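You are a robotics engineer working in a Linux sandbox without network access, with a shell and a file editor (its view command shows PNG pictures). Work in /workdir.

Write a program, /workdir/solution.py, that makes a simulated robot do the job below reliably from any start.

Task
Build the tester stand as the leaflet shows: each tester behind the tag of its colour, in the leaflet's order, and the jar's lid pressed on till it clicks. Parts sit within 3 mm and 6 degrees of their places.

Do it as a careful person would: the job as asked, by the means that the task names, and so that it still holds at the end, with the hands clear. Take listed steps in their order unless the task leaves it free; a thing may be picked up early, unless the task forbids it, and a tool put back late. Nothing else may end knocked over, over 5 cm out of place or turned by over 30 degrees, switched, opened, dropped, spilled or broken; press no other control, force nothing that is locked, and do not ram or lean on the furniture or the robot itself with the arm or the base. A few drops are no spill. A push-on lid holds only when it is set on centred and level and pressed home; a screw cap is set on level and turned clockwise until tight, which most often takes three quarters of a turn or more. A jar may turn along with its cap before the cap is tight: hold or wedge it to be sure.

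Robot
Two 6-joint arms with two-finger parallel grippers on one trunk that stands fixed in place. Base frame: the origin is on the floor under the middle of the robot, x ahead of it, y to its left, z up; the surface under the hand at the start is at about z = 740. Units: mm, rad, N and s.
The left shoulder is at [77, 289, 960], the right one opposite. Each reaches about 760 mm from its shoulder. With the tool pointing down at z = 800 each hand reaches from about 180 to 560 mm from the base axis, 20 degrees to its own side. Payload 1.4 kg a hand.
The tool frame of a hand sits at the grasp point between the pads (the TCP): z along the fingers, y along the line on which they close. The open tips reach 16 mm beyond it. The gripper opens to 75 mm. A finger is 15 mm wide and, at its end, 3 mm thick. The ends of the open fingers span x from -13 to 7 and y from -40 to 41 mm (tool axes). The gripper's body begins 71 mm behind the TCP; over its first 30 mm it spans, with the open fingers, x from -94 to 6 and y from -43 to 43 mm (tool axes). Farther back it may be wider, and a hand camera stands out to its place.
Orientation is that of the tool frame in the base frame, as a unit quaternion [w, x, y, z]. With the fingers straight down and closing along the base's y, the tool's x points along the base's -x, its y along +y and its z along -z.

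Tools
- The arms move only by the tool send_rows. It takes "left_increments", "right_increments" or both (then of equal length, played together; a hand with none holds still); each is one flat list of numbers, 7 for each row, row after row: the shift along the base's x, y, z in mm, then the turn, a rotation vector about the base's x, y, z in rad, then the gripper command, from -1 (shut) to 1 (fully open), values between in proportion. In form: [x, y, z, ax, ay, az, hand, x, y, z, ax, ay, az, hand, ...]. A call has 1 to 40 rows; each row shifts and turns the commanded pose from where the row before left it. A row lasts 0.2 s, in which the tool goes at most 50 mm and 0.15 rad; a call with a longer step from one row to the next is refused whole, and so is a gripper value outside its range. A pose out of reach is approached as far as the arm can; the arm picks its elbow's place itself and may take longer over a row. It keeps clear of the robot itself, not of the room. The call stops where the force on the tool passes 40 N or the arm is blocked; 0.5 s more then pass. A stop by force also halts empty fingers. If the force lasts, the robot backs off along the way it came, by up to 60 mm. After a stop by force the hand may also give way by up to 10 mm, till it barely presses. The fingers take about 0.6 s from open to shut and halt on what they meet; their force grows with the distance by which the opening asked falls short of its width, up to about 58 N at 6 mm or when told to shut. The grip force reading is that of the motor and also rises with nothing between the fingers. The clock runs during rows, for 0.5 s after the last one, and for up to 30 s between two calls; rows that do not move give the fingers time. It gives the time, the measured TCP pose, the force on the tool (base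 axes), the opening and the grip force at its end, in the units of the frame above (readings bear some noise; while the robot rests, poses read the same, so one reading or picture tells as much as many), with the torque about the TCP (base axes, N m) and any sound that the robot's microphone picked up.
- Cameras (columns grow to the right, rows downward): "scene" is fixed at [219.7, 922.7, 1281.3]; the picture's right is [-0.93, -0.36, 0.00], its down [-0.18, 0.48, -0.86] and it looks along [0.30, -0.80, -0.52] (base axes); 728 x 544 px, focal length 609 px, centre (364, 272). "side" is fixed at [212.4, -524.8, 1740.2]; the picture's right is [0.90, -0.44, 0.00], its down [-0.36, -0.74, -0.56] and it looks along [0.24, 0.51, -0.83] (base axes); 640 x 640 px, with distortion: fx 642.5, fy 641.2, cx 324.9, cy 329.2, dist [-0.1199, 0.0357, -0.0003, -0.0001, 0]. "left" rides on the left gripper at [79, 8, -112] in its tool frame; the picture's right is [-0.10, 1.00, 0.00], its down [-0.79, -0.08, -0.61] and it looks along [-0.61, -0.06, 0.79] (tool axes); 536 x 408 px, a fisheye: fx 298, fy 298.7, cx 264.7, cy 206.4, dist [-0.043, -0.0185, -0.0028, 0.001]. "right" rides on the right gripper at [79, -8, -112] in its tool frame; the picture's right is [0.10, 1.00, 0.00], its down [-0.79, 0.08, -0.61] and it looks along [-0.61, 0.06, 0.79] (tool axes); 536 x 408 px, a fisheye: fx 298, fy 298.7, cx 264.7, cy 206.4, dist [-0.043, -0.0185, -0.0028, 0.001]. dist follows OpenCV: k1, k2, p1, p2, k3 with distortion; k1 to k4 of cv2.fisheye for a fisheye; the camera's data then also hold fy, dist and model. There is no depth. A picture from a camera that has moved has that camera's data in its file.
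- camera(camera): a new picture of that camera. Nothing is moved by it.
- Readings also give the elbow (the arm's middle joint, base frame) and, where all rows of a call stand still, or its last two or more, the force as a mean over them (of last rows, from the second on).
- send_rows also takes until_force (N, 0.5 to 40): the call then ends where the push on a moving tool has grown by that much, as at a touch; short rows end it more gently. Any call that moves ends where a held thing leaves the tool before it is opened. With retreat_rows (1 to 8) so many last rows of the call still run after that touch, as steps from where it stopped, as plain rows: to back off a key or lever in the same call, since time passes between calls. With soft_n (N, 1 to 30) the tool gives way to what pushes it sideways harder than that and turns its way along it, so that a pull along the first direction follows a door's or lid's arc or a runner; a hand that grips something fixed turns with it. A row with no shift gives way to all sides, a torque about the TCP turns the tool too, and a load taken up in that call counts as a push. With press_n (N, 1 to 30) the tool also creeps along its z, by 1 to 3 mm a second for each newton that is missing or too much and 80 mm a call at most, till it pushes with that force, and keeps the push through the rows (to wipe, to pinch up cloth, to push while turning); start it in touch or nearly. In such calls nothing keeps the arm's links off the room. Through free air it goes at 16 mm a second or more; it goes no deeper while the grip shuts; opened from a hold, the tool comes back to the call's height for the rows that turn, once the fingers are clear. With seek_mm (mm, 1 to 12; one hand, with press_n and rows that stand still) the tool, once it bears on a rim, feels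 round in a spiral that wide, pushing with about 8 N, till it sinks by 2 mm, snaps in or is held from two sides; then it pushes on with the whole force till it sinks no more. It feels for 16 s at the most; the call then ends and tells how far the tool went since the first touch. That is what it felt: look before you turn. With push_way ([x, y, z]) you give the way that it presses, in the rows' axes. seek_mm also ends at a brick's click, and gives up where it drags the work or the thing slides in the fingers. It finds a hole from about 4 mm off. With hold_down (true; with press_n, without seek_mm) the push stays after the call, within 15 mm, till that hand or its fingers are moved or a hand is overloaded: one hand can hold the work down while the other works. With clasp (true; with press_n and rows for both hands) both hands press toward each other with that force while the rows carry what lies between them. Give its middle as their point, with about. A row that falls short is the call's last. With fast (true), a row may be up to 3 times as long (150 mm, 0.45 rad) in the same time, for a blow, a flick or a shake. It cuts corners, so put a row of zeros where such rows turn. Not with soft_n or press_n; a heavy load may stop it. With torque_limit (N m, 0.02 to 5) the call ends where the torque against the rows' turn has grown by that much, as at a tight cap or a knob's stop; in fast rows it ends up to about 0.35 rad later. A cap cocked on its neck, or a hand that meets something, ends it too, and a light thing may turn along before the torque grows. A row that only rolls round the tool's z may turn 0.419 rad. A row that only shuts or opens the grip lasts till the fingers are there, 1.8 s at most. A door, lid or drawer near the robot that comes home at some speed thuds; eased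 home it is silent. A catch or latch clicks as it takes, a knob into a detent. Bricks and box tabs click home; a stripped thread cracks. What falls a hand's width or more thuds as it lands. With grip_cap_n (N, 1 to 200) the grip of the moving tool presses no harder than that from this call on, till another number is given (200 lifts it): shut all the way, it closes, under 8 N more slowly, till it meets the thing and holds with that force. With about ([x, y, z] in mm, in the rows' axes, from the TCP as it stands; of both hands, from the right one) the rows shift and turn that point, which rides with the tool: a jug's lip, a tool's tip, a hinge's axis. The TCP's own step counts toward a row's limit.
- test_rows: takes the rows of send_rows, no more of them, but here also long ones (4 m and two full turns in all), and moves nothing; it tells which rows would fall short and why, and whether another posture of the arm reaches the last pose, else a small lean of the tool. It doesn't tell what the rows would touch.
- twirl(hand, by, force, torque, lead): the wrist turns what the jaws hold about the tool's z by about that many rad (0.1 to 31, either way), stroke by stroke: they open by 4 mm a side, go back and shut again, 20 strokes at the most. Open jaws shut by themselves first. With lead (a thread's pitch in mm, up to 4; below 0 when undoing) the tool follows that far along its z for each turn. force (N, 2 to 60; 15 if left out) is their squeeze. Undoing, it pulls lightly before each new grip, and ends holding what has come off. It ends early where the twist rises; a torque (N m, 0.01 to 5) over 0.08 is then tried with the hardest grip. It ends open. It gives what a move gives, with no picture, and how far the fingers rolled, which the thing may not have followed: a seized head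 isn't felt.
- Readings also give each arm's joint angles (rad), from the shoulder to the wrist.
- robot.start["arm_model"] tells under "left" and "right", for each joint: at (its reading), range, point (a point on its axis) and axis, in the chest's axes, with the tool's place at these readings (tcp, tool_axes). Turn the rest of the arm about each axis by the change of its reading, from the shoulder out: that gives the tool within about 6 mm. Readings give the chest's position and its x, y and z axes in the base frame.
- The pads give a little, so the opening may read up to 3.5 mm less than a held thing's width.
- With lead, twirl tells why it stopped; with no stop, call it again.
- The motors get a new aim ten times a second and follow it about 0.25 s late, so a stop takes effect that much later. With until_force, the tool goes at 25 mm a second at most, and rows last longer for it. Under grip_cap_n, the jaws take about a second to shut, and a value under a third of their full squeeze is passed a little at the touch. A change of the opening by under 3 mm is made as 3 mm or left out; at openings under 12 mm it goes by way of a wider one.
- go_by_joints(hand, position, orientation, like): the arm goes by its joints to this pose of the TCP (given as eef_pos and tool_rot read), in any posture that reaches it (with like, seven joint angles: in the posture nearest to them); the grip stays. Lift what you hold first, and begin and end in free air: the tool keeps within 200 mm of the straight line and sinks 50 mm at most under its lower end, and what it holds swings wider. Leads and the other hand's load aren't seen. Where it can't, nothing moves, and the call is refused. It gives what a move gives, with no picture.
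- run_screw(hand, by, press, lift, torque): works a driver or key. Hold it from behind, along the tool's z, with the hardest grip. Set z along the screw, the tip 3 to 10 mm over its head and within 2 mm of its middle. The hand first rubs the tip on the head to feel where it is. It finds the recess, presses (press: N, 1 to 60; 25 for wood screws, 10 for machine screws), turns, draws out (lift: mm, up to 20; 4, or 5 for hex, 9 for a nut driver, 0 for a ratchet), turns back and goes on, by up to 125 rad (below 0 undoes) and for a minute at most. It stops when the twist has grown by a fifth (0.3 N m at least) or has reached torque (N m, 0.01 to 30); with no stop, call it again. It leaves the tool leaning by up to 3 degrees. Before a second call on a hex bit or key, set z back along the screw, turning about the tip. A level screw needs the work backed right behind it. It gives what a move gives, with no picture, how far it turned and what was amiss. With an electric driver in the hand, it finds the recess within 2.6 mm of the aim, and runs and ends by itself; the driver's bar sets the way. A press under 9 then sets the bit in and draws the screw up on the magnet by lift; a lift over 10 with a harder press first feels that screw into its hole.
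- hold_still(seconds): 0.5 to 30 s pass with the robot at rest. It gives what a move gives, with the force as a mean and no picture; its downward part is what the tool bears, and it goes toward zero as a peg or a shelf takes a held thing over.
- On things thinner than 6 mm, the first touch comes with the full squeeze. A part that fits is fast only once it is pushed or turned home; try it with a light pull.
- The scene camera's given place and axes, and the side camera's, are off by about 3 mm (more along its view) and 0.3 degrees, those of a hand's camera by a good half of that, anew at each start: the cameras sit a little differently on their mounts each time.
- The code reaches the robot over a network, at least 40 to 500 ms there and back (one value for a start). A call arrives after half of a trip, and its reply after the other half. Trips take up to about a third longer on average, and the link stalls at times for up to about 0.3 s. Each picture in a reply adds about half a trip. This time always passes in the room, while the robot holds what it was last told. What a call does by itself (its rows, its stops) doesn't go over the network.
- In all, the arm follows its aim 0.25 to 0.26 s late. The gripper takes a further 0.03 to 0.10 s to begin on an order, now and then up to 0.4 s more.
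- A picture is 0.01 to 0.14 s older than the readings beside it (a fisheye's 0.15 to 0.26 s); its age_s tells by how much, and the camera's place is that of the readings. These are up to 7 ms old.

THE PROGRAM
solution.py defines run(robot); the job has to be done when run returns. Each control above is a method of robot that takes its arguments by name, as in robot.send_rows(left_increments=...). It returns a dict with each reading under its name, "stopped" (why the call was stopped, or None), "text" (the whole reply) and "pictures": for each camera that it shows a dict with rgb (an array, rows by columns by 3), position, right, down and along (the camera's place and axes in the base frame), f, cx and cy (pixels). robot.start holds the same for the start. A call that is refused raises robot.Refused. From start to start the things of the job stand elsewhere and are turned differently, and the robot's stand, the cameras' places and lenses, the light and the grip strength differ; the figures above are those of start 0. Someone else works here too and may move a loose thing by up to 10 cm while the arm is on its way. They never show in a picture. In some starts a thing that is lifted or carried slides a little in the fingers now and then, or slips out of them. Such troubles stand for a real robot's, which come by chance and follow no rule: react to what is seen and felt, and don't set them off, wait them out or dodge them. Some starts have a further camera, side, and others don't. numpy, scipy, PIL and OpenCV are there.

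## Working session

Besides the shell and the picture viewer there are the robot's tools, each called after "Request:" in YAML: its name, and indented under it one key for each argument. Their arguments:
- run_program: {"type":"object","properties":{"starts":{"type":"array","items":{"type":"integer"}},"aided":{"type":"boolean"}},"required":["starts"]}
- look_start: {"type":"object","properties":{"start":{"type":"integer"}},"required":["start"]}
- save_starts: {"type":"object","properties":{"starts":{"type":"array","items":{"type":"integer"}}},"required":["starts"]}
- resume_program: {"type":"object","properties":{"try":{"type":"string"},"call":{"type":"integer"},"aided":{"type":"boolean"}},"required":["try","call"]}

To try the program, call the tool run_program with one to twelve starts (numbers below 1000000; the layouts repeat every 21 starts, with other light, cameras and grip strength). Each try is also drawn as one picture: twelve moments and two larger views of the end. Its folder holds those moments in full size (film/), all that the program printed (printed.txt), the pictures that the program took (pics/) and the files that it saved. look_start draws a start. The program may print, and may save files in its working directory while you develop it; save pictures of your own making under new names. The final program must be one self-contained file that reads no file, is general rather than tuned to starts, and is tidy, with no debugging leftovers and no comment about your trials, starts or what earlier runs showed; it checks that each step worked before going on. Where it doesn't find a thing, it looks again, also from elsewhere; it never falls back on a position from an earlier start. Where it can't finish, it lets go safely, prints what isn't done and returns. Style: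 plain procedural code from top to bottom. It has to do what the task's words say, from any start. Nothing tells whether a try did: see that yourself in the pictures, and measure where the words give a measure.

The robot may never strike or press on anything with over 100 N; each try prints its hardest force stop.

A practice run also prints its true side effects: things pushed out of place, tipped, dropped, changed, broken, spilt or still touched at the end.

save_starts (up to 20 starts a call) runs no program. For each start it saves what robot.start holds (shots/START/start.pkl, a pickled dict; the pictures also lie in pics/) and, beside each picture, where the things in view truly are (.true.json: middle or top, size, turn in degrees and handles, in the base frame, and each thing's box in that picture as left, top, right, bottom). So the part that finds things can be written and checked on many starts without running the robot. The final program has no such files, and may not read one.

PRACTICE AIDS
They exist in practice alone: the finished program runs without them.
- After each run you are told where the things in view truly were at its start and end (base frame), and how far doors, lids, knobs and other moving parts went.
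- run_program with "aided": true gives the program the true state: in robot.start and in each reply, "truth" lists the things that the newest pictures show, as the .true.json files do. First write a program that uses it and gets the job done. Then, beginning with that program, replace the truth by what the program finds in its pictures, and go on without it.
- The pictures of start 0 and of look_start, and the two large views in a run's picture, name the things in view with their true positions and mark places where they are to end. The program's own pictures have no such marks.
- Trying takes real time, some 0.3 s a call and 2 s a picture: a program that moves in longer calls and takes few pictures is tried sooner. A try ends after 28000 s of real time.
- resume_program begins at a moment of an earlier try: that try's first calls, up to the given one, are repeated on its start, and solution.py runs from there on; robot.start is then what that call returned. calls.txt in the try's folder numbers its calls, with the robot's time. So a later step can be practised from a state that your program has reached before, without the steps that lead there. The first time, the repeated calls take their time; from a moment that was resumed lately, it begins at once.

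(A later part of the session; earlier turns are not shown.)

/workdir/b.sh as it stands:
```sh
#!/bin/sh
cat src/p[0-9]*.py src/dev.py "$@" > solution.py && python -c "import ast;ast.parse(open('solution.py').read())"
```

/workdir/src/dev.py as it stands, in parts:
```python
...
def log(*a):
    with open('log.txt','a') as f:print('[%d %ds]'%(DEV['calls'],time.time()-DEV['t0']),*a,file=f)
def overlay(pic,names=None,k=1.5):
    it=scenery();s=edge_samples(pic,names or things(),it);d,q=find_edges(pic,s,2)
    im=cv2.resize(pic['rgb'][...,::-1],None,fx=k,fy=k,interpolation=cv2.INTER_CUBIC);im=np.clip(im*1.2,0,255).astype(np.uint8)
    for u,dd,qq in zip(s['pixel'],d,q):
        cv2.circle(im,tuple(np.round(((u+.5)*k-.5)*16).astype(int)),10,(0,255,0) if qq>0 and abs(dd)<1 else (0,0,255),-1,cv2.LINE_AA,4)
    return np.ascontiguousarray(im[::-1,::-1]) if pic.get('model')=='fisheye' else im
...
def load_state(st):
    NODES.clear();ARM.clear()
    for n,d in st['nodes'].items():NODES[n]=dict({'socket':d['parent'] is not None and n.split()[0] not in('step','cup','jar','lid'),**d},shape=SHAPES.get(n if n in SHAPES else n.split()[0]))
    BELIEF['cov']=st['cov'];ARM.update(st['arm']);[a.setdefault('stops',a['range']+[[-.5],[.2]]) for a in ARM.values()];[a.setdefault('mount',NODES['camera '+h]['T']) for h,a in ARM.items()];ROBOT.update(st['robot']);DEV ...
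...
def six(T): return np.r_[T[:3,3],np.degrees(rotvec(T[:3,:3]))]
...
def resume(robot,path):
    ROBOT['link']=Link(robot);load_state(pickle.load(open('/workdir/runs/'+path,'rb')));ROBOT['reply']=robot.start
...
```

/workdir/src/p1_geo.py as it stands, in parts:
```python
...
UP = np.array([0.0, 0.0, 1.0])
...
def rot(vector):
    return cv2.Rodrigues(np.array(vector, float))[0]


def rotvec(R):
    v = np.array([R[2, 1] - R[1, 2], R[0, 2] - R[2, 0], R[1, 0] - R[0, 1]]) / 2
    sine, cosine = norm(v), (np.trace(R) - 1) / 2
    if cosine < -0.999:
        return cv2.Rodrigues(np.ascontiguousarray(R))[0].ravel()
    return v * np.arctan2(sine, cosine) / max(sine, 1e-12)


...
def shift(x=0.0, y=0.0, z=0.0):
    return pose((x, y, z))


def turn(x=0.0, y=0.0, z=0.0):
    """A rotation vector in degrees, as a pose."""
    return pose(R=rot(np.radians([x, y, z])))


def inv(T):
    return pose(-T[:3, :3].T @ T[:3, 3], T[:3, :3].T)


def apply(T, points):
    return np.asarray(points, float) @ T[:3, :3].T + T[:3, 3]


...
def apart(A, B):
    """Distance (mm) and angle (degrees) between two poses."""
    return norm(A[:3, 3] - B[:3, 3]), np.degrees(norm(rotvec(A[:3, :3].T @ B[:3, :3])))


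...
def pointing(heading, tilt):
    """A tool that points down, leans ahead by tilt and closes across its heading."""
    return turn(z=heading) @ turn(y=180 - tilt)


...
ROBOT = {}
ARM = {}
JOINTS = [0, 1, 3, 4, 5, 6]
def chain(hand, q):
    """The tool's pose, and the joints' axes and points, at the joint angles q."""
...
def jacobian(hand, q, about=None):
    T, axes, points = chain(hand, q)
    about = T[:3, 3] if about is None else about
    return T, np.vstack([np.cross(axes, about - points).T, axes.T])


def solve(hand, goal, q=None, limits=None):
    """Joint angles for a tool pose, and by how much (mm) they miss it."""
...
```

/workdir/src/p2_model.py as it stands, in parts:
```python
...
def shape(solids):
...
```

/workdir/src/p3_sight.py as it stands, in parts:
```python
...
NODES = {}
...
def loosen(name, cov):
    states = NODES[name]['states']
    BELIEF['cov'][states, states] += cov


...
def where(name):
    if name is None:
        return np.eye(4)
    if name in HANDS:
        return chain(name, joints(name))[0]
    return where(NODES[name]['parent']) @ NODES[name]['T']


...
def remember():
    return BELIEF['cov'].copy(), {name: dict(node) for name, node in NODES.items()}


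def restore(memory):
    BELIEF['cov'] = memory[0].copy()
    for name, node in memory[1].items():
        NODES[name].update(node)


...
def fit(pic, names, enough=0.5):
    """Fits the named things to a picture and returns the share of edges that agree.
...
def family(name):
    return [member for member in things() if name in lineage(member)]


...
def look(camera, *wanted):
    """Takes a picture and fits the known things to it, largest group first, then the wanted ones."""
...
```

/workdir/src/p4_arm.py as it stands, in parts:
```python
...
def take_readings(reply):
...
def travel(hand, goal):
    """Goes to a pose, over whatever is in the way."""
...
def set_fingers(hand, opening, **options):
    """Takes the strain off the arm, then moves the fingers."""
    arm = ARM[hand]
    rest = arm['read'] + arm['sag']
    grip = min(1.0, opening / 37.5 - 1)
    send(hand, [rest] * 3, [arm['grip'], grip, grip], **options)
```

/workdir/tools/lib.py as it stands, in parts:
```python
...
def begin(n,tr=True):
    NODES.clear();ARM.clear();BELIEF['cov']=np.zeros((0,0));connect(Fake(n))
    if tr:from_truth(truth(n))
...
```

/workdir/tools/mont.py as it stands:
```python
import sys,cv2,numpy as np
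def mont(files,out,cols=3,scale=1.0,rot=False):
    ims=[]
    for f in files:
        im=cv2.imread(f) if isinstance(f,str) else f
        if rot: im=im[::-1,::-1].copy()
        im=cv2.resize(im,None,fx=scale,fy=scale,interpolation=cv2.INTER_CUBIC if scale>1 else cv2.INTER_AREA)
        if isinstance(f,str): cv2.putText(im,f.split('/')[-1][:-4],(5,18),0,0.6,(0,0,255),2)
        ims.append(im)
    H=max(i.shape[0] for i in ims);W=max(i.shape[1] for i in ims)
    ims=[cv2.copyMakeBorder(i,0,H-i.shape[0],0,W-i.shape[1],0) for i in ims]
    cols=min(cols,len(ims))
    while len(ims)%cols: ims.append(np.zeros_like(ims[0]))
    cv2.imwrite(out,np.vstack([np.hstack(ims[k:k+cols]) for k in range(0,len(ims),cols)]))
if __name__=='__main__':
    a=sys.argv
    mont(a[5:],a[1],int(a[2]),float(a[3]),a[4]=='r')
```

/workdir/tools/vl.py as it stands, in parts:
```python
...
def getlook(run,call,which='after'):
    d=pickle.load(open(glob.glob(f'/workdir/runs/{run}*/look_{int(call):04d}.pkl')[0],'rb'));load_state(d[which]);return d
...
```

View /workdir/viz/v.png

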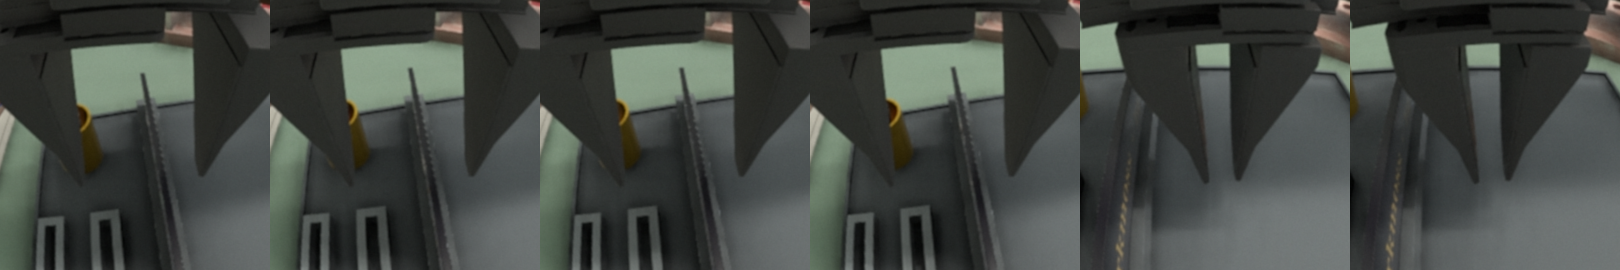

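```bash
cd /workdir && cat > tools/t20.py <<'E'
exec(open('/workdir/tools/vl.py').read().split("if __name__")[0])
d0=getlook('018',428,'before');m0=remember();e0=NODES['left']['T'].copy()
ims=[]
for c in (428,432,437,439):
    d=getlook('018',c,'after');rd=ARM['left']['read'].copy();op=ARM['left']['opening'];getlook('018',428,'before');ARM['left'].update(read=rd,opening=op);pic=dict(d['pic'])
    m=remember();res=[]
    for e4 in range(-10,9,2):
      for e5 in (-3,0,3):
        restore(m);NODES['left']['T']=e0+np.radians([0,0,0,e4,e5,0]);loosen('left',np.diag(np.radians([.5,.5,.5,1.5,1.5,1])**2))
        sh=fit(pic,family('left tray')+family('plinth'),0.3);res.append((sh,remember()))
    res.sort(key=lambda r:-r[0])
    for sh,st in res[2::-1]:
        restore(st);print(c,round(sh,2),np.degrees(NODES['left']['T']),rd,rd[1:4].sum().round(2))
    ims.append(overlay(pic,k=.75))
cv2.imwrite('/workdir/viz/v.png',np.hstack(ims))
E
python tools/t20.py
```

```text
428 0.82 [ 0.44 -3.95  0.02 -6.57 -1.07  0.56] [-0.18  1.35  0.35  1.52  1.51 -1.74] 3.22
428 0.83 [ 0.37 -3.89 -0.04 -6.59 -1.3   0.5 ] [-0.18  1.35  0.35  1.52  1.51 -1.74] 3.22
428 0.83 [ 0.41 -3.93  0.03 -6.61 -1.19  0.52] [-0.18  1.35  0.35  1.52  1.51 -1.74] 3.22
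432 0.63 [ 0.63 -0.64  1.15 -1.72 -0.3  -0.13] [-0.18  1.32  0.49  1.49  1.51 -1.71] 3.3
432 0.64 [ 0.54 -0.57  1.07 -1.72 -0.58 -0.27] [-0.18  1.32  0.49  1.49  1.51 -1.71] 3.3
432 0.65 [ 0.63 -0.72  1.35 -1.92 -0.33 -0.14] [-0.18  1.32  0.49  1.49  1.51 -1.71] 3.3
437 0.62 [ 0.27 -0.92  1.3  -2.89 -1.03  0.84] [-0.1   1.1   0.79  1.24  2.08  1.11] 3.13
437 0.63 [ 0.04 -0.95  1.34 -2.9  -1.64  0.71] [-0.1   1.1   0.79  1.24  2.08  1.11] 3.13
437 0.63 [ 0.24 -0.98  1.41 -2.96 -1.1   0.83] [-0.1   1.1   0.79  1.24  2.08  1.11] 3.13
439 0.66 [ 0.3  -0.93  1.37 -3.84 -0.96  0.73] [-0.04  0.96  1.04  1.32  1.59 -0.93] 3.32
439 0.66 [ 0.29 -0.94  1.39 -3.86 -0.97  0.72] [-0.04  0.96  1.04  1.32  1.59 -0.93] 3.32
439 0.66 [ 0.3  -0.91  1.33 -3.81 -0.95  0.73] [-0.04  0.96  1.04  1.32  1.59 -0.93] 3.32
```

View /workdir/viz/v.png

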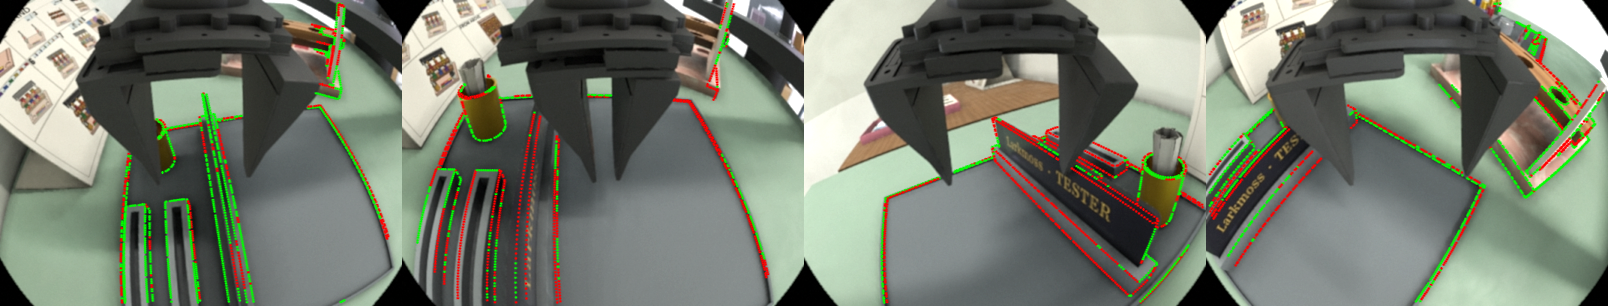

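```bash
cd /workdir && cat > tools/t21.py <<'E'
exec(open('/workdir/tools/vl.py').read().split("if __name__")[0])
getlook('018',428,'before')
for rd,e in (([-0.18,1.35,0.35,1.52,1.51,-1.74],[0.41,-3.93,0.03,-6.61,-1.19,0.52]),([-0.18,1.32,0.49,1.49,1.51,-1.71],[0.63,-0.72,1.35,-1.92,-0.33,-0.14]),([-0.1,1.1,0.79,1.24,2.08,1.11],[0.24,-0.98,1.41,-2.96,-1.1,0.83])):
    A=chain('left',np.array(rd))[0];B=chain('left',rd+np.radians(e))[0];print(A[:3,3],B[:3,3]-A[:3,3],np.degrees(rotvec(B[:3,:3]@A[:3,:3].T)))
print(ARM['left']['range'],ARM['left']['stops'])
for r in ('017','013','014'):
  rows=[]
  for f in sorted(glob.glob(f'/workdir/runs/{r}*/look_*.pkl')):
    d=pickle.load(open(f,'rb'));cam=d['pic']['node'][7:]
    if cam!='left' or max(list(d['pic']['share'].values())+[0])<0.8:continue
    load_state(d['after']);rd=ARM[cam]['read'];A=chain(cam,rd)[0];B=where(cam)
    rows.append(np.r_[int(f[-8:-4]),rd[1:3],rd[1:4].sum(),rd[4:],np.degrees(NODES[cam]['T']),B[:3,3]-A[:3,3]])
  rows=np.array(rows);print(r);print(rows[np.argsort(rows[:,2])][:9].round(1))
E
python tools/t21.py
```

```text
[562.54 425.17 803.49] [37.98 -0.64 35.76] [  0.65 -10.52   0.09]
[541.9  421.63 785.39] [ 6.05 -5.5  -0.43] [-0.12 -1.34 -0.72]
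[542.92 395.48 821.41] [ 9.62 -4.57  0.64] [-0.83 -3.02  0.45]
[[-2.58 -1.54  0.3  -1.54  0.03 -2.06]
 [ 3.02  2.06  3.05  1.54  3.11  2.06]] [[-2.78 -1.74 -0.17 -1.74 -0.17 -2.26]
 [ 3.22  2.26  3.25  1.74  3.31  2.26]]
017
[[ 48.    1.2   0.7   3.2   1.6  -1.7   0.5  -1.9   3.3  -4.1  -0.9   0.9   3.9  -9.5   1.1]
 [313.    1.    0.7   2.5   1.3  -0.4  -0.1  -2.7   4.6  -4.7  -1.6   0.1   4.8  -1.5   7.5]
 [315.    1.    0.7   2.5   1.3  -0.3  -0.4  -2.7   4.7  -4.9  -1.7   0.    4.    0.9   7.7]
 [309.    1.    0.8   2.6   1.3  -0.3  -0.3  -2.7   4.5  -4.7  -1.5   0.2   3.8   0.    8.3]
 [306.    0.9   0.9   2.5   1.3  -0.3  -0.   -2.6   4.2  -4.7  -1.4   0.2   5.   -2.1   8.7]
 [352.    1.    0.9   2.4   1.3  -0.3  -0.1  -1.6   2.3  -3.4  -1.1   0.6   5.   -1.    9.5]
 [350.    1.    0.9   2.4   1.3  -0.3  -0.1  -1.6   2.2  -3.3  -1.    0.6   4.8  -0.6  10.3]
 [374.    1.    1.    3.3   1.3  -1.8   0.5  -0.9   1.3  -3.3  -0.9   0.5  10.8  -4.2   1.4]
 [ 38.    1.1   1.    3.2   1.6  -1.6   0.2  -2.2   3.7  -4.5  -0.9   0.9   3.7  -5.3   1.3]]
013
[[138.    0.9   0.5   2.9   1.6   0.    2.2  -3.9   4.8  -5.6   2.7  -2.8   4.7 -11.6  11.5]
 [128.    1.1   0.7   3.2   1.3  -1.5   1.5  -3.3   6.   -5.8   3.1  -3.4   8.8  -2.3   1.9]
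 [ 87.    1.    0.8   3.3   1.5   0.2   2.   -2.2   3.8  -5.    2.6  -2.8   2.9  -9.   -2.9]
 [ 90.    1.1   0.8   3.3   1.5   0.1   2.1  -2.    3.4  -4.8   2.5  -2.8   2.7 -10.3  -2.7]
 [ 99.    1.    0.9   3.2   1.5   0.2   2.   -1.8   3.   -4.7   2.7  -2.8   3.8  -9.5  -2.3]
 [111.    0.7   1.2   3.    1.5   0.1   1.9  -1.9   2.5  -4.1   2.7  -2.8   4.3  -7.6   2.2]
 [114.    0.7   1.3   3.    1.5   0.    2.1  -1.8   2.2  -3.9   2.5  -2.9   3.7  -9.5   3. ]
 [101.    0.8   1.4   3.2   1.3  -1.6   1.8  -2.4   4.   -5.1   3.1  -3.2   7.6  -2.5   0.8]
 [103.    0.9   1.4   3.2   1.3  -1.6   1.6  -2.4   3.9  -5.3   3.2  -3.1   8.4  -0.9   1.2]]
014
[[137.    0.9   0.6   2.9   1.6   0.    2.3  -3.7   5.3  -5.7   2.9  -2.7   3.7 -11.7   8.1]
 [140.    0.8   0.7   3.1   1.7   0.    2.3  -3.    4.7  -5.3   2.6  -2.7   3.4 -10.5   2.8]
 [151.    0.8   0.7   3.    1.5  -0.    2.1  -3.1   4.6  -5.2   2.7  -2.8   4.1  -8.5   2.5]
 [128.    1.1   0.7   3.2   1.3  -1.5   1.6  -3.2   5.7  -5.6   3.2  -3.2   8.8  -2.7   1.6]
 [248.   -0.5   2.1   2.7   2.1   0.8   4.8  -0.8  -0.1  -1.8   4.2  -0.9  -2.9 -11.2  10.7]
 [238.   -0.5   2.1   2.7   2.1   0.8   4.8  -0.8  -0.1  -1.9   4.2  -0.9  -2.9 -11.2  10.7]
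 [226.   -0.5   2.1   2.7   2.1   0.8   4.7  -0.9  -0.1  -1.9   4.1  -1.   -2.6 -11.   10.6]
 [216.   -0.5   2.1   2.7   2.1   0.8   4.6  -0.9  -0.1  -1.9   4.1  -1.   -2.5 -10.9  10.6]
 [262.   -0.5   2.1   2.7   2.1   0.8   4.9  -0.8  -0.2  -1.8   4.2  -0.8  -3.4 -11.6  10.8]]
```

```bash
cd /workdir && cat > tools/t22.py <<'E'
exec(open('/workdir/tools/lib.py').read())
def data(runs,hand):
    rows=[]
    for r in runs:
      for f in sorted(glob.glob(f'/workdir/runs/{r}*/look_*.pkl')):
        d=pickle.load(open(f,'rb'));cam=d['pic']['node'][7:]
        if cam!=hand or max(list(d['pic']['share'].values())+[0])<0.8:continue
        load_state(d['after']);rd=ARM[cam]['read'].copy();A,J=jacobian(cam,rd);B=where('camera '+cam)@inv(ARM[cam]['mount'])
        if rows and abs(rows[-1]['q']-rd).max()<0.15:rows.pop()
        rows.append(dict(q=rd,A=A,J=J,e=np.r_[B[:3,3]-A[:3,3],rotvec(B[:3,:3]@A[:3,:3].T)],ch=chain(cam,rd),call=int(f[-8:-4])))
    return rows
def grav(r):
    T,ax,pt=r['ch'];ms=[(.5*(pt[1]+pt[2]),1),(pt[2],.5),(.5*(pt[2]+pt[3]),.6),(pt[3],.3),(pt[4],.3),(apply(T,(-30,0,-110)),.7)];first=[2,2,3,3,4,6]
    return np.array([sum(np.cross(ax[j],p-pt[j])@(-UP)*m*9.8 for (p,m),k in zip(ms,first) if k>j) for j in range(6)])/1000
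F=dict(joint=lambda r:r['J'],tool=lambda r:np.kron(np.eye(2),r['A'][:3,:3]),base=lambda r:np.eye(6),grav=lambda r:r['J']*grav(r),
  sign=lambda r:r['J']*np.tanh(grav(r)/.05),
  yawed=lambda r:np.kron(np.eye(2),rot(-r['q'][0]*UP)))
if __name__=='__main__':
  W=np.r_[1,1,1,200,200,200.]
  for runs,hand in ((['017'],'left'),(['017'],'right'),(['013','014'],'left'),(['013','014'],'right'),(['016'],'left'),(['012'],'left')):
    rows=data(runs,hand);print(runs,hand,len(rows))
    if len(rows)<8:continue
    for combo in (['joint'],['tool'],['base'],['yawed'],['joint','tool'],['base','tool'],['joint','base'],['joint','grav'],['joint','grav','tool'],['joint','grav','tool','base']):
        X=np.array([np.hstack([F[k](r) for k in combo])*W[:,None] for r in rows]);y=np.array([r['e']*W for r in rows]);sc=np.sqrt((X**2).sum((0,1))/len(rows))+1e-9;X=X/sc
        res=[]
        for i in range(len(rows)):
            k=np.arange(len(rows))!=i;A=X[k].reshape(-1,X.shape[2]);c=np.linalg.solve(A.T@A+.05*np.eye(A.shape[1]),A.T@y[k].ravel());res.append(y[i]-X[i]@c)
        res=np.array(res);print('   %-28s pos %.1f rot %.2f'%('+'.join(combo),np.sqrt((res[:,:3]**2).sum(1).mean()),np.degrees(np.sqrt((res[:,3:]**2).sum(1).mean())/200)))
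E
python tools/t22.py; python - <<'E'
exec(open('/workdir/tools/lib.py').read())
begin(0);print(chain('left',np.array([0,0,0,0,1.57,0.]))[2],chain('left',np.array([0,0,0,0,1.57,0.]))[0][:3,3])
E
```

```text
['017'] left 17
   joint                        pos 5.6 rot 0.63
   tool                         pos 7.6 rot 2.21
   base                         pos 7.3 rot 1.21
   yawed                        pos 6.3 rot 0.65
   joint+tool                   pos 5.4 rot 0.61
   base+tool                    pos 7.2 rot 1.27
   joint+base                   pos 4.0 rot 0.51
   joint+grav                   pos 4.9 rot 0.57
   joint+grav+tool              pos 4.9 rot 0.55
   joint+grav+tool+base         pos 4.1 rot 0.41
['017'] right 4
['013', '014'] left 11
   joint                        pos 6.7 rot 0.80
   tool                         pos 9.7 rot 4.20
   base                         pos 7.5 rot 1.91
   yawed                        pos 5.1 rot 0.84
   joint+tool                   pos 5.1 rot 0.69
   base+tool                    pos 6.6 rot 1.50
   joint+base                   pos 3.1 rot 0.60
   joint+grav                   pos 6.5 rot 0.86
   joint+grav+tool              pos 4.9 rot 0.77
   joint+grav+tool+base         pos 3.1 rot 0.51
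['013', '014'] right 13
   joint                        pos 5.4 rot 0.74
   tool                         pos 5.8 rot 1.04
   base                         pos 7.0 rot 1.27
   yawed                        pos 7.9 rot 2.00
   joint+tool                   pos 4.6 rot 0.90
   base+tool                    pos 3.7 rot 0.91
   joint+base                   pos 2.4 rot 0.66
   joint+grav                   pos 4.8 rot 0.83
   joint+grav+tool              pos 4.3 rot 0.91
   joint+grav+tool+base         pos 2.3 rot 0.62
['016'] left 3
['012'] left 8
   joint                        pos 8.7 rot 0.94
   tool                         pos 8.5 rot 1.71
   base                         pos 8.5 rot 2.71
   yawed                        pos 8.0 rot 1.26
   joint+tool                   pos 6.9 rot 1.15
   base+tool                    pos 6.6 rot 2.06
   joint+base                   pos 2.3 rot 0.76
   joint+grav                   pos 8.3 rot 0.84
   joint+grav+tool              pos 7.7 rot 1.20
   joint+grav+tool+base         pos 2.9 rot 0.77
[[  60.02  299.98  919.  ]
 [  80.02  300.    959.9 ]
 [  80.04  299.95 1223.86]
 [  20.04  299.93 1468.9 ]
 [ -19.42  300.06 1542.84]
 [  20.1   300.   1578.21]] [  64.11  299.8  1709.15]
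```

```bash
cd /workdir && cat > tools/t23.py <<'E'
exec(open('/workdir/tools/t22.py').read().split("if __name__")[0])
F['trans']=lambda r:np.eye(6)[:,:3]
F['ttool']=lambda r:np.kron(np.eye(2),r['A'][:3,:3])[:,:3]
F['jrot']=lambda r:r['J']*np.array([0,0,0,1,1,1])[:,None]
F['tyaw']=lambda r:np.kron(np.eye(2),rot(-r['q'][0]*UP))[:,:3]
F['g1']=lambda r:((r['J']*grav(r))@np.array([1,1,1,8,8,8.]))[:,None]
W=np.r_[1,1,1,200,200,200.]
for runs,hand in ((['017'],'left'),(['013','014'],'left'),(['013','014'],'right'),(['012'],'left')):
    rows=data(runs,hand);print(runs,hand,len(rows))
    for combo in (['joint','trans'],['joint','trans','g1'],['joint','trans','ttool'],['jrot','trans'],['jrot','trans','joint']):
        X=np.array([np.hstack([F[k](r) for k in combo])*W[:,None] for r in rows]);y=np.array([r['e']*W for r in rows]);sc=np.sqrt((X**2).sum((0,1))/len(rows))+1e-9;X=X/sc
        res=[]
        for i in range(len(rows)):
            k=np.arange(len(rows))!=i;A=X[k].reshape(-1,X.shape[2]);c=np.linalg.solve(A.T@A+.01*np.eye(A.shape[1]),A.T@y[k].ravel());res.append(y[i]-X[i]@c)
        res=np.array(res);c=c/sc;print('   %-20s pos %.1f rot %.2f'%('+'.join(combo),np.sqrt((res[:,:3]**2).sum(1).mean()),np.degrees(np.sqrt((res[:,3:]**2).sum(1).mean())/200)),np.degrees(c[:6]).round(1),c[6:9].round(1),(c[9:]*(57.3 if combo[-1]!='ttool' else 1)).round(2))
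E
python tools/t23.py
```

```text
['017'] left 17
   joint+trans          pos 4.0 rot 0.48 [ 0.4  0.1 -0.3 -3.  -0.7  0.7] [-7.9  0.4  1.6] []
   joint+trans+g1       pos 4.1 rot 0.47 [ 0.4 -0.1 -0.4 -3.  -0.7  0.7] [-7.7  0.5  1.2] [0.01]
   joint+trans+ttool    pos 4.1 rot 0.48 [ 0.4  0.2 -0.5 -2.9 -0.7  0.7] [-10.4  -1.3   8.8] [3.17 2.21 7.39]
   jrot+trans           pos 7.3 rot 0.48 [ 0.2 -1.1 -1.1 -1.1 -0.7  0.6] [ 3.9 -5.8  4.2] []
   jrot+trans+joint     pos 4.2 rot 0.48 [ 0.1 -0.1 -0.1 -0.1  1.  -0.3] [-6.6  1.7  0.6] [ 0.16  0.17 -0.72 -2.21 -1.7   0.83]
['013', '014'] left 11
   joint+trans          pos 3.0 rot 0.68 [ 1.5 -0.   0.3 -3.9  2.9 -3.2] [-9.3 -1.9  5.3] []
   joint+trans+g1       pos 3.1 rot 0.70 [ 1.5  0.1  0.3 -3.9  2.9 -3.2] [-9.4 -1.8  5.3] [-0.01]
   joint+trans+ttool    pos 3.1 rot 0.65 [ 1.9  0.3  0.1 -4.1  2.9 -2.8] [-11.4   3.4   0.3] [-3.94 -0.26 -6.  ]
   jrot+trans           pos 7.5 rot 0.59 [ 3.5 -1.3 -1.3 -1.3  3.  -1.3] [ 5.8 -6.7  3.4] []
   jrot+trans+joint     pos 2.9 rot 0.58 [ 2.1  0.2  0.2  0.2 -0.2  2.9] [-11.5  -4.7   2.4] [ 1.31 -0.59  0.59 -4.31  3.19 -4.27]
['013', '014'] right 13
   joint+trans          pos 2.8 rot 0.70 [-0.2 -0.6  1.   1.9  1.9  0.4] [10.   3.2 -0.9] []
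   joint+trans+g1       pos 2.3 rot 0.68 [-0.3 -1.7  0.8  1.8  1.8  0.3] [10.5  4.6 -2.6] [0.09]
   joint+trans+ttool    pos 2.3 rot 0.71 [-0.6  0.1  0.8  1.4  1.7  0. ] [10.6  2.8  1.4] [ 1.52  4.54 -1.88]
   jrot+trans           pos 7.0 rot 0.68 [0.2 0.7 0.7 0.7 2.2 0.7] [ 3.6 -7.1 -5.8] []
   jrot+trans+joint     pos 2.3 rot 0.68 [ 1.1 -0.2 -0.2 -0.2  1.5 -3.3] [10.8  2.7  2.8] [-0.85  0.07  0.87  1.92  0.67  3.99]
['012'] left 8
   joint+trans          pos 2.3 rot 0.76 [ 1.1  0.7 -0.8 -2.8  2.6 -3.5] [-13.2  -3.1   4.7] []
   joint+trans+g1       pos 2.5 rot 0.72 [ 1.1  0.1 -1.  -2.7  2.6 -3.5] [-12.7  -3.1   3.3] [0.04]
   joint+trans+ttool    pos 2.6 rot 0.76 [ 1.2  0.6 -1.  -2.5  2.7 -3.4] [-14.8  -3.7   0.8] [-2.73  1.29 -2.22]
   jrot+trans           pos 8.6 rot 0.78 [ 1.9 -1.  -1.  -1.   2.9 -2.7] [ 0.1 -2.7  4.7] []
   jrot+trans+joint     pos 2.0 rot 0.78 [ 0.8  0.2  0.2  0.2 -0.4 -0.8] [-14.3  -3.    3.5] [ 1.15  0.46 -0.71 -3.17  3.32 -1.91]
```

```bash
cd /workdir && cat > dev/r6.py <<'E'
def run(robot):
    resume(robot,'017_start10/ck_step_2.pkl');h='left';arm=ARM[h];arm['range'][0,2]=0.05
    set_fingers(h,75)
    def say(tag):
        r=ROBOT['reply'];q=np.array(r[h+'_joint angles'])[JOINTS];T=chain(h,q)[0]
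        log(tag,'q',q,'mine',arm['read'],'pose-FK',arm['pose'][:3,3]-T[:3,3],np.degrees(rotvec(arm['pose'][:3,:3]@T[:3,:3].T)),'cmd-pose',six(arm['command'])[:3]-arm['pose'][:3,3],np.round(apart(arm['command'],arm['pose'])[1],1),'elbow',np.array(r[h+'_elbow'])-chain(h,q)[2][2],[l for l in r['text'].split('\n') if 'short' in l])
    say('start')
    for x in (500,540,555,565,575,585,560,520):
        T=shift(x,385,850)@pointing(-90,0)
        if x==500:travel(h,T)
        else:
            A=arm['command'];st=np.r_[T[:3,3]-A[:3,3],rotvec(T[:3,:3]@A[:3,:3].T)]/4
            take_readings(ROBOT['link'].send_rows(left_increments=([*st.tolist(),1.0])*4+[0,0,0,0,0,0,1.0]*5));arm['command']=T
        say(x);loosen(h,np.eye(6)*.015**2);pic=look(h);B=where(h);A=chain(h,arm['read'])[0];log('    true-read',B[:3,3]-arm['pose'][:3,3],np.degrees(rotvec(B[:3,:3]@arm['pose'][:3,:3].T)))
E
./b.sh dev/r6.py
```

```text
(no output)
```

Request:
resume_program:
  try: "017_start10"
  call: 423

```text
start 10: the program ran to its end; ended at 709 s after 17 calls; force stops 0; side effects: none; picture: runs/019_start10/film.png
truly, at the start (base frame, mm): pink stone plinth middle [485.0, 118.0, 750.0], turned -2.0 degrees; stepped side middle [621.0, 481.0, 825.0], turned 2.0 degrees; stepped side middle [664.0, 483.0, 825.0], turned 2.0 degrees; wooden step middle [441.0, 419.0, 754.0], turned -88.0 degrees; wooden step middle [516.0, 422.0, 754.0], turned -88.0 degrees; name board middle [578.0, 425.0, 778.0], turned -88.0 degrees; red scent tag middle [469.0, -136.0, 763.0], turned -91.0 degrees; red tester middle [582.0, -208.0, 784.0], turned -91.0 degrees; orange scent tag middle [467.0, -276.0, 763.0], turned -91.0 degrees; orange tester middle [643.0, -139.0,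 784.0], turned -91.0 degrees; yellow scent tag middle [429.0, -135.0, 763.0], turned -91.0 degrees; yellow tester middle [642.0, -209.0, 784.0], turned -91.0 degrees; green scent tag middle [468.0, -206.0, 763.0], turned -91.0 degrees; green tester middle [581.0, -278.0, 784.0], turned -91.0 degrees; blue scent tag middle [427.0, -275.0, 763.0], turned -91.0 degrees; blue tester middle [641.0, -279.0, 784.0], turned -91.0 degrees
truly, at the end (base frame, mm): pink stone plinth middle [415.0, 127.0, 750.0], turned -28.0 degrees; stepped side middle [513.0, 107.0, 825.0], turned -28.0 degrees; stepped side middle [345.0, 197.0, 825.0], turned -28.0 degrees; wooden step middle [436.0, 166.0, 832.0], turned -28.0 degrees; wooden step middle [412.0, 121.0, 798.0], turned -28.0 degrees; name board middle [578.0, 425.0, 778.0], turned -88.0 degrees; red scent tag middle [469.0, -136.0, 763.0], turned -91.0 degrees; red tester middle [582.0, -208.0, 784.0], turned -91.0 degrees; orange scent tag middle [467.0, -276.0, 763.0], turned -91.0 degrees; orange tester middle [643.0, -139.0, 784.0], turned -91.0 degrees; yellow scent tag middle [429.0, -135.0, 763.0], turned -91.0 degrees; yellow tester middle [642.0, -209.0, 784.0], turned -91.0 degrees; green scent tag middle [468.0, -206.0, 763.0], turned -91.0 degrees; green tester middle [581.0, -278.0, 784.0], turned -91.0 degrees; blue scent tag middle [427.0, -275.0, 763.0], turned -91.0 degrees; blue tester middle [641.0, -279.0, 784.0], turned -91.0 degrees
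```

```bash
cd /workdir && sed -E "s/  +/ /g; s/\[ /[/g; s/ \]/]/g" runs/019*/log.txt | cut -c1-330
```

```text
[424 0s] start q [0.34 0.48 1.56 0.91 1.54 -0.17] mine [0.34 0.48 1.56 0.91 1.54 -0.17] pose-FK [-0.22 0.11 -0.04] [-0.02 0.02 0.06] cmd-pose [1.95 0.15 1.85] 0.3 elbow [-0.42 -0.12 -0.17] []
[425 1s] 500 q [-0.11 0.76 1.3 1.13 1.59 -1.68] mine [-0.11 0.76 1.3 1.13 1.59 -1.68] pose-FK [-0.28 -0.03 -0.49] [-0.06 0.06 0.04] cmd-pose [-2.04 1.52 -7.25] 0.9 elbow [0.24 -0.33 -0.44] []
[426 2s] look left {'left tray': 0.81, 'plinth': 1.0} 0.5s
[426 2s] true-read [9.58 -7.12 3.55] [-0.27 -3.19 0.32]
[427 3s] 540 q [-0.09 0.92 1. 1.22 1.58 -1.67] mine [-0.09 0.91 1.01 1.21 1.58 -1.67] pose-FK [-0.35 0.22 -0.13] [0.05 -0.05 0.04] cmd-pose [-0.1 -4.9 -4.3] 0.7 elbow [-0.17 -0.33 -0.26] []
[428 4s] look left {'left tray': 0.69, 'plinth': 0.91} 0.5s
[428 4s] true-read [8.5 -4.72 4.22] [-0.28 -3.13 0.48]
[429 5s] 555 q [-0.09 1.01 0.82 1.3 1.58 -1.66] mine [-0.09 1.01 0.83 1.3 1.58 -1.66] pose-FK [-0. 0.04 -0.18] [0.06 -0.05 0.04] cmd-pose [-1.4 -4.2 -4.6] 0.7 elbow [0.23 0.31 -0.66] []
[430 6s] look left {'left tray': 0.73, 'plinth': 0.84} 0.5s
[430 6s] true-read [8.1 -4.79 3.85] [-0.32 -3.17 0.45]
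[431 7s] 565 q [-0.09 1.09 0.67 1.37 1.58 -1.66] mine [-0.09 1.09 0.67 1.37 1.58 -1.66] pose-FK [-0.28 -0.09 0.07] [0.05 0.01 -0.02] cmd-pose [-1.5 -5. -5.2] 0.7 elbow [-0.32 -0.62 -0.14] []
[432 8s] look left {'left tray': 0.7, 'plinth': 0.86} 0.5s
[432 8s] true-read [7.54 -4.99 2.94] [-0.42 -3.01 0.38]
[433 9s] 575 q [-0.09 1.26 0.39 1.53 1.58 -1.66] mine [-0.09 1.26 0.4 1.52 1.58 -1.66] pose-FK [-0.61 0.1 -0.48] [-0.05 0.09 0.11] cmd-pose [4.9 -4.5 9.2] 2.0 elbow [0.36 0.49 -0.61] []
[434 10s] look left {'left tray': 0.7, 'plinth': 0.5} 0.5s
[434 10s] true-read [11.73 -3.62 11.26] [-0.86 -3.89 -0.24]
[435 10s] !! None ['left hand out of reach, approached as far as the arm can: row 3 (row 3: joint 4 at its end (1 is at the shoulder); short by 4.0 mm and 0.0 rad)']
[435 10s] 585 q [-0.09 1.28 0.34 1.54 1.58 -1.66] mine [-0.09 1.28 0.34 1.54 1.58 -1.66] pose-FK [-0.06 -0.06 0.2] [-0.05 -0.05 0.16] cmd-pose [9.9 -4.2 7.4] 1.0 elbow [-0.43 -0.6 0.29] ['left hand out of reach, approached as far as the arm can: row 3 (row 3: joint 4 at its end (1 is at the shoulder); short by 4.0 mm and 0.0 rad
[436 11s] look left {'left tray': 0.63, 'plinth': 0.46} 0.5s
[436 11s] true-read [0.53 -3.2 3.54] [-1.3 -0.86 -0.45]
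[437 12s] 560 q [-0.09 0.97 0.9 1.24 1.58 -1.66] mine [-0.09 0.97 0.9 1.24 1.58 -1.66] pose-FK [-0.19 0.09 -0.06] [-0.03 -0.05 0.04] cmd-pose [5.6 -2.6 -3.9] 1.6 elbow [-0.31 -0.48 -0.18] []
[438 13s] look left {'left tray': 0.56, 'plinth': 0.79} 0.5s
[438 13s] true-read [-20.02 2.02 -19.62] [-1.09 3.14 0.88]
[439 14s] 520 q [-0.09 0.81 1.26 1.11 1.58 -1.66] mine [-0.09 0.81 1.26 1.11 1.58 -1.66] pose-FK [0.09 -0.23 0.18] [0.07 -0.01 0.04] cmd-pose [15.8 -0.2 13.6] 2.3 elbow [0.1 -0.19 -0.62] []
[440 15s] look left {'left tray': 0.62, 'plinth': 0.92} 0.5s
[440 15s] true-read [10.09 -2.79 8.4] [-0.07 -3.52 0.59]
```

```bash
cd /workdir && cat > tools/t24.py <<'E'
exec(open('/workdir/tools/lib.py').read())
for n in range(21):
    begin(n);ARM['left']['range'][0,2]=0.6;ARM['left']['range'][1,3]=1.5;W=where('board');o=[]
    for t in (0,12):
      best=(99,)
      for heading in (0,180):
        for x in (0,20,40,60):
            for lean in np.arange(0,12,.5):
                if lean>=best[0]:break
                T=shift(t,0,10)@W@shift(z=10)@turn(x=lean)@shift(z=-10)@turn(z=heading)@shift(x,0,42)@pointing(0,4)
                if solve('left',T)[1]<.5:best=(lean,heading,x);break
      o.append(best)
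    if o[1][0]>0:print(n,six(W)[[0,1,5]].round(),ARM['left']['base'].round(),o)
E
python tools/t24.py
```

```text
0 [578. 393. -86.] [ 60. 300. 919.] [(np.float64(0.5), 0, 0), (np.float64(3.0), 0, 0)]
1 [578. 390. -88.] [ 60. 300. 919.] [(np.float64(0.0), 0, 20), (np.float64(2.5), 0, 20)]
2 [563. 508. -83.] [ 60. 300. 919.] [(np.float64(1.5), 0, 60), (np.float64(4.0), 0, 60)]
4 [571. 423. -88.] [ 60. 300. 919.] [(np.float64(0.0), 0, 0), (np.float64(1.5), 0, 40)]
6 [573. 447. -88.] [ 60. 300. 919.] [(np.float64(0.0), 0, 40), (np.float64(2.0), 0, 60)]
10 [578. 425. -88.] [ 60. 300. 919.] [(np.float64(0.5), 0, 40), (np.float64(3.0), 0, 40)]
13 [588. 362. -90.] [ 60. 300. 919.] [(np.float64(1.5), 0, 20), (np.float64(4.0), 0, 20)]
15 [580. 436. -89.] [ 60. 300. 919.] [(np.float64(0.5), 0, 60), (np.float64(3.0), 0, 60)]
18 [586. 471. -90.] [ 60. 300. 919.] [(np.float64(2.5), 0, 60), (np.float64(5.0), 0, 60)]
20 [574. 338. -92.] [ 60. 300. 919.] [(np.float64(0.0), 0, 0), (np.float64(1.0), 0, 0)]
```

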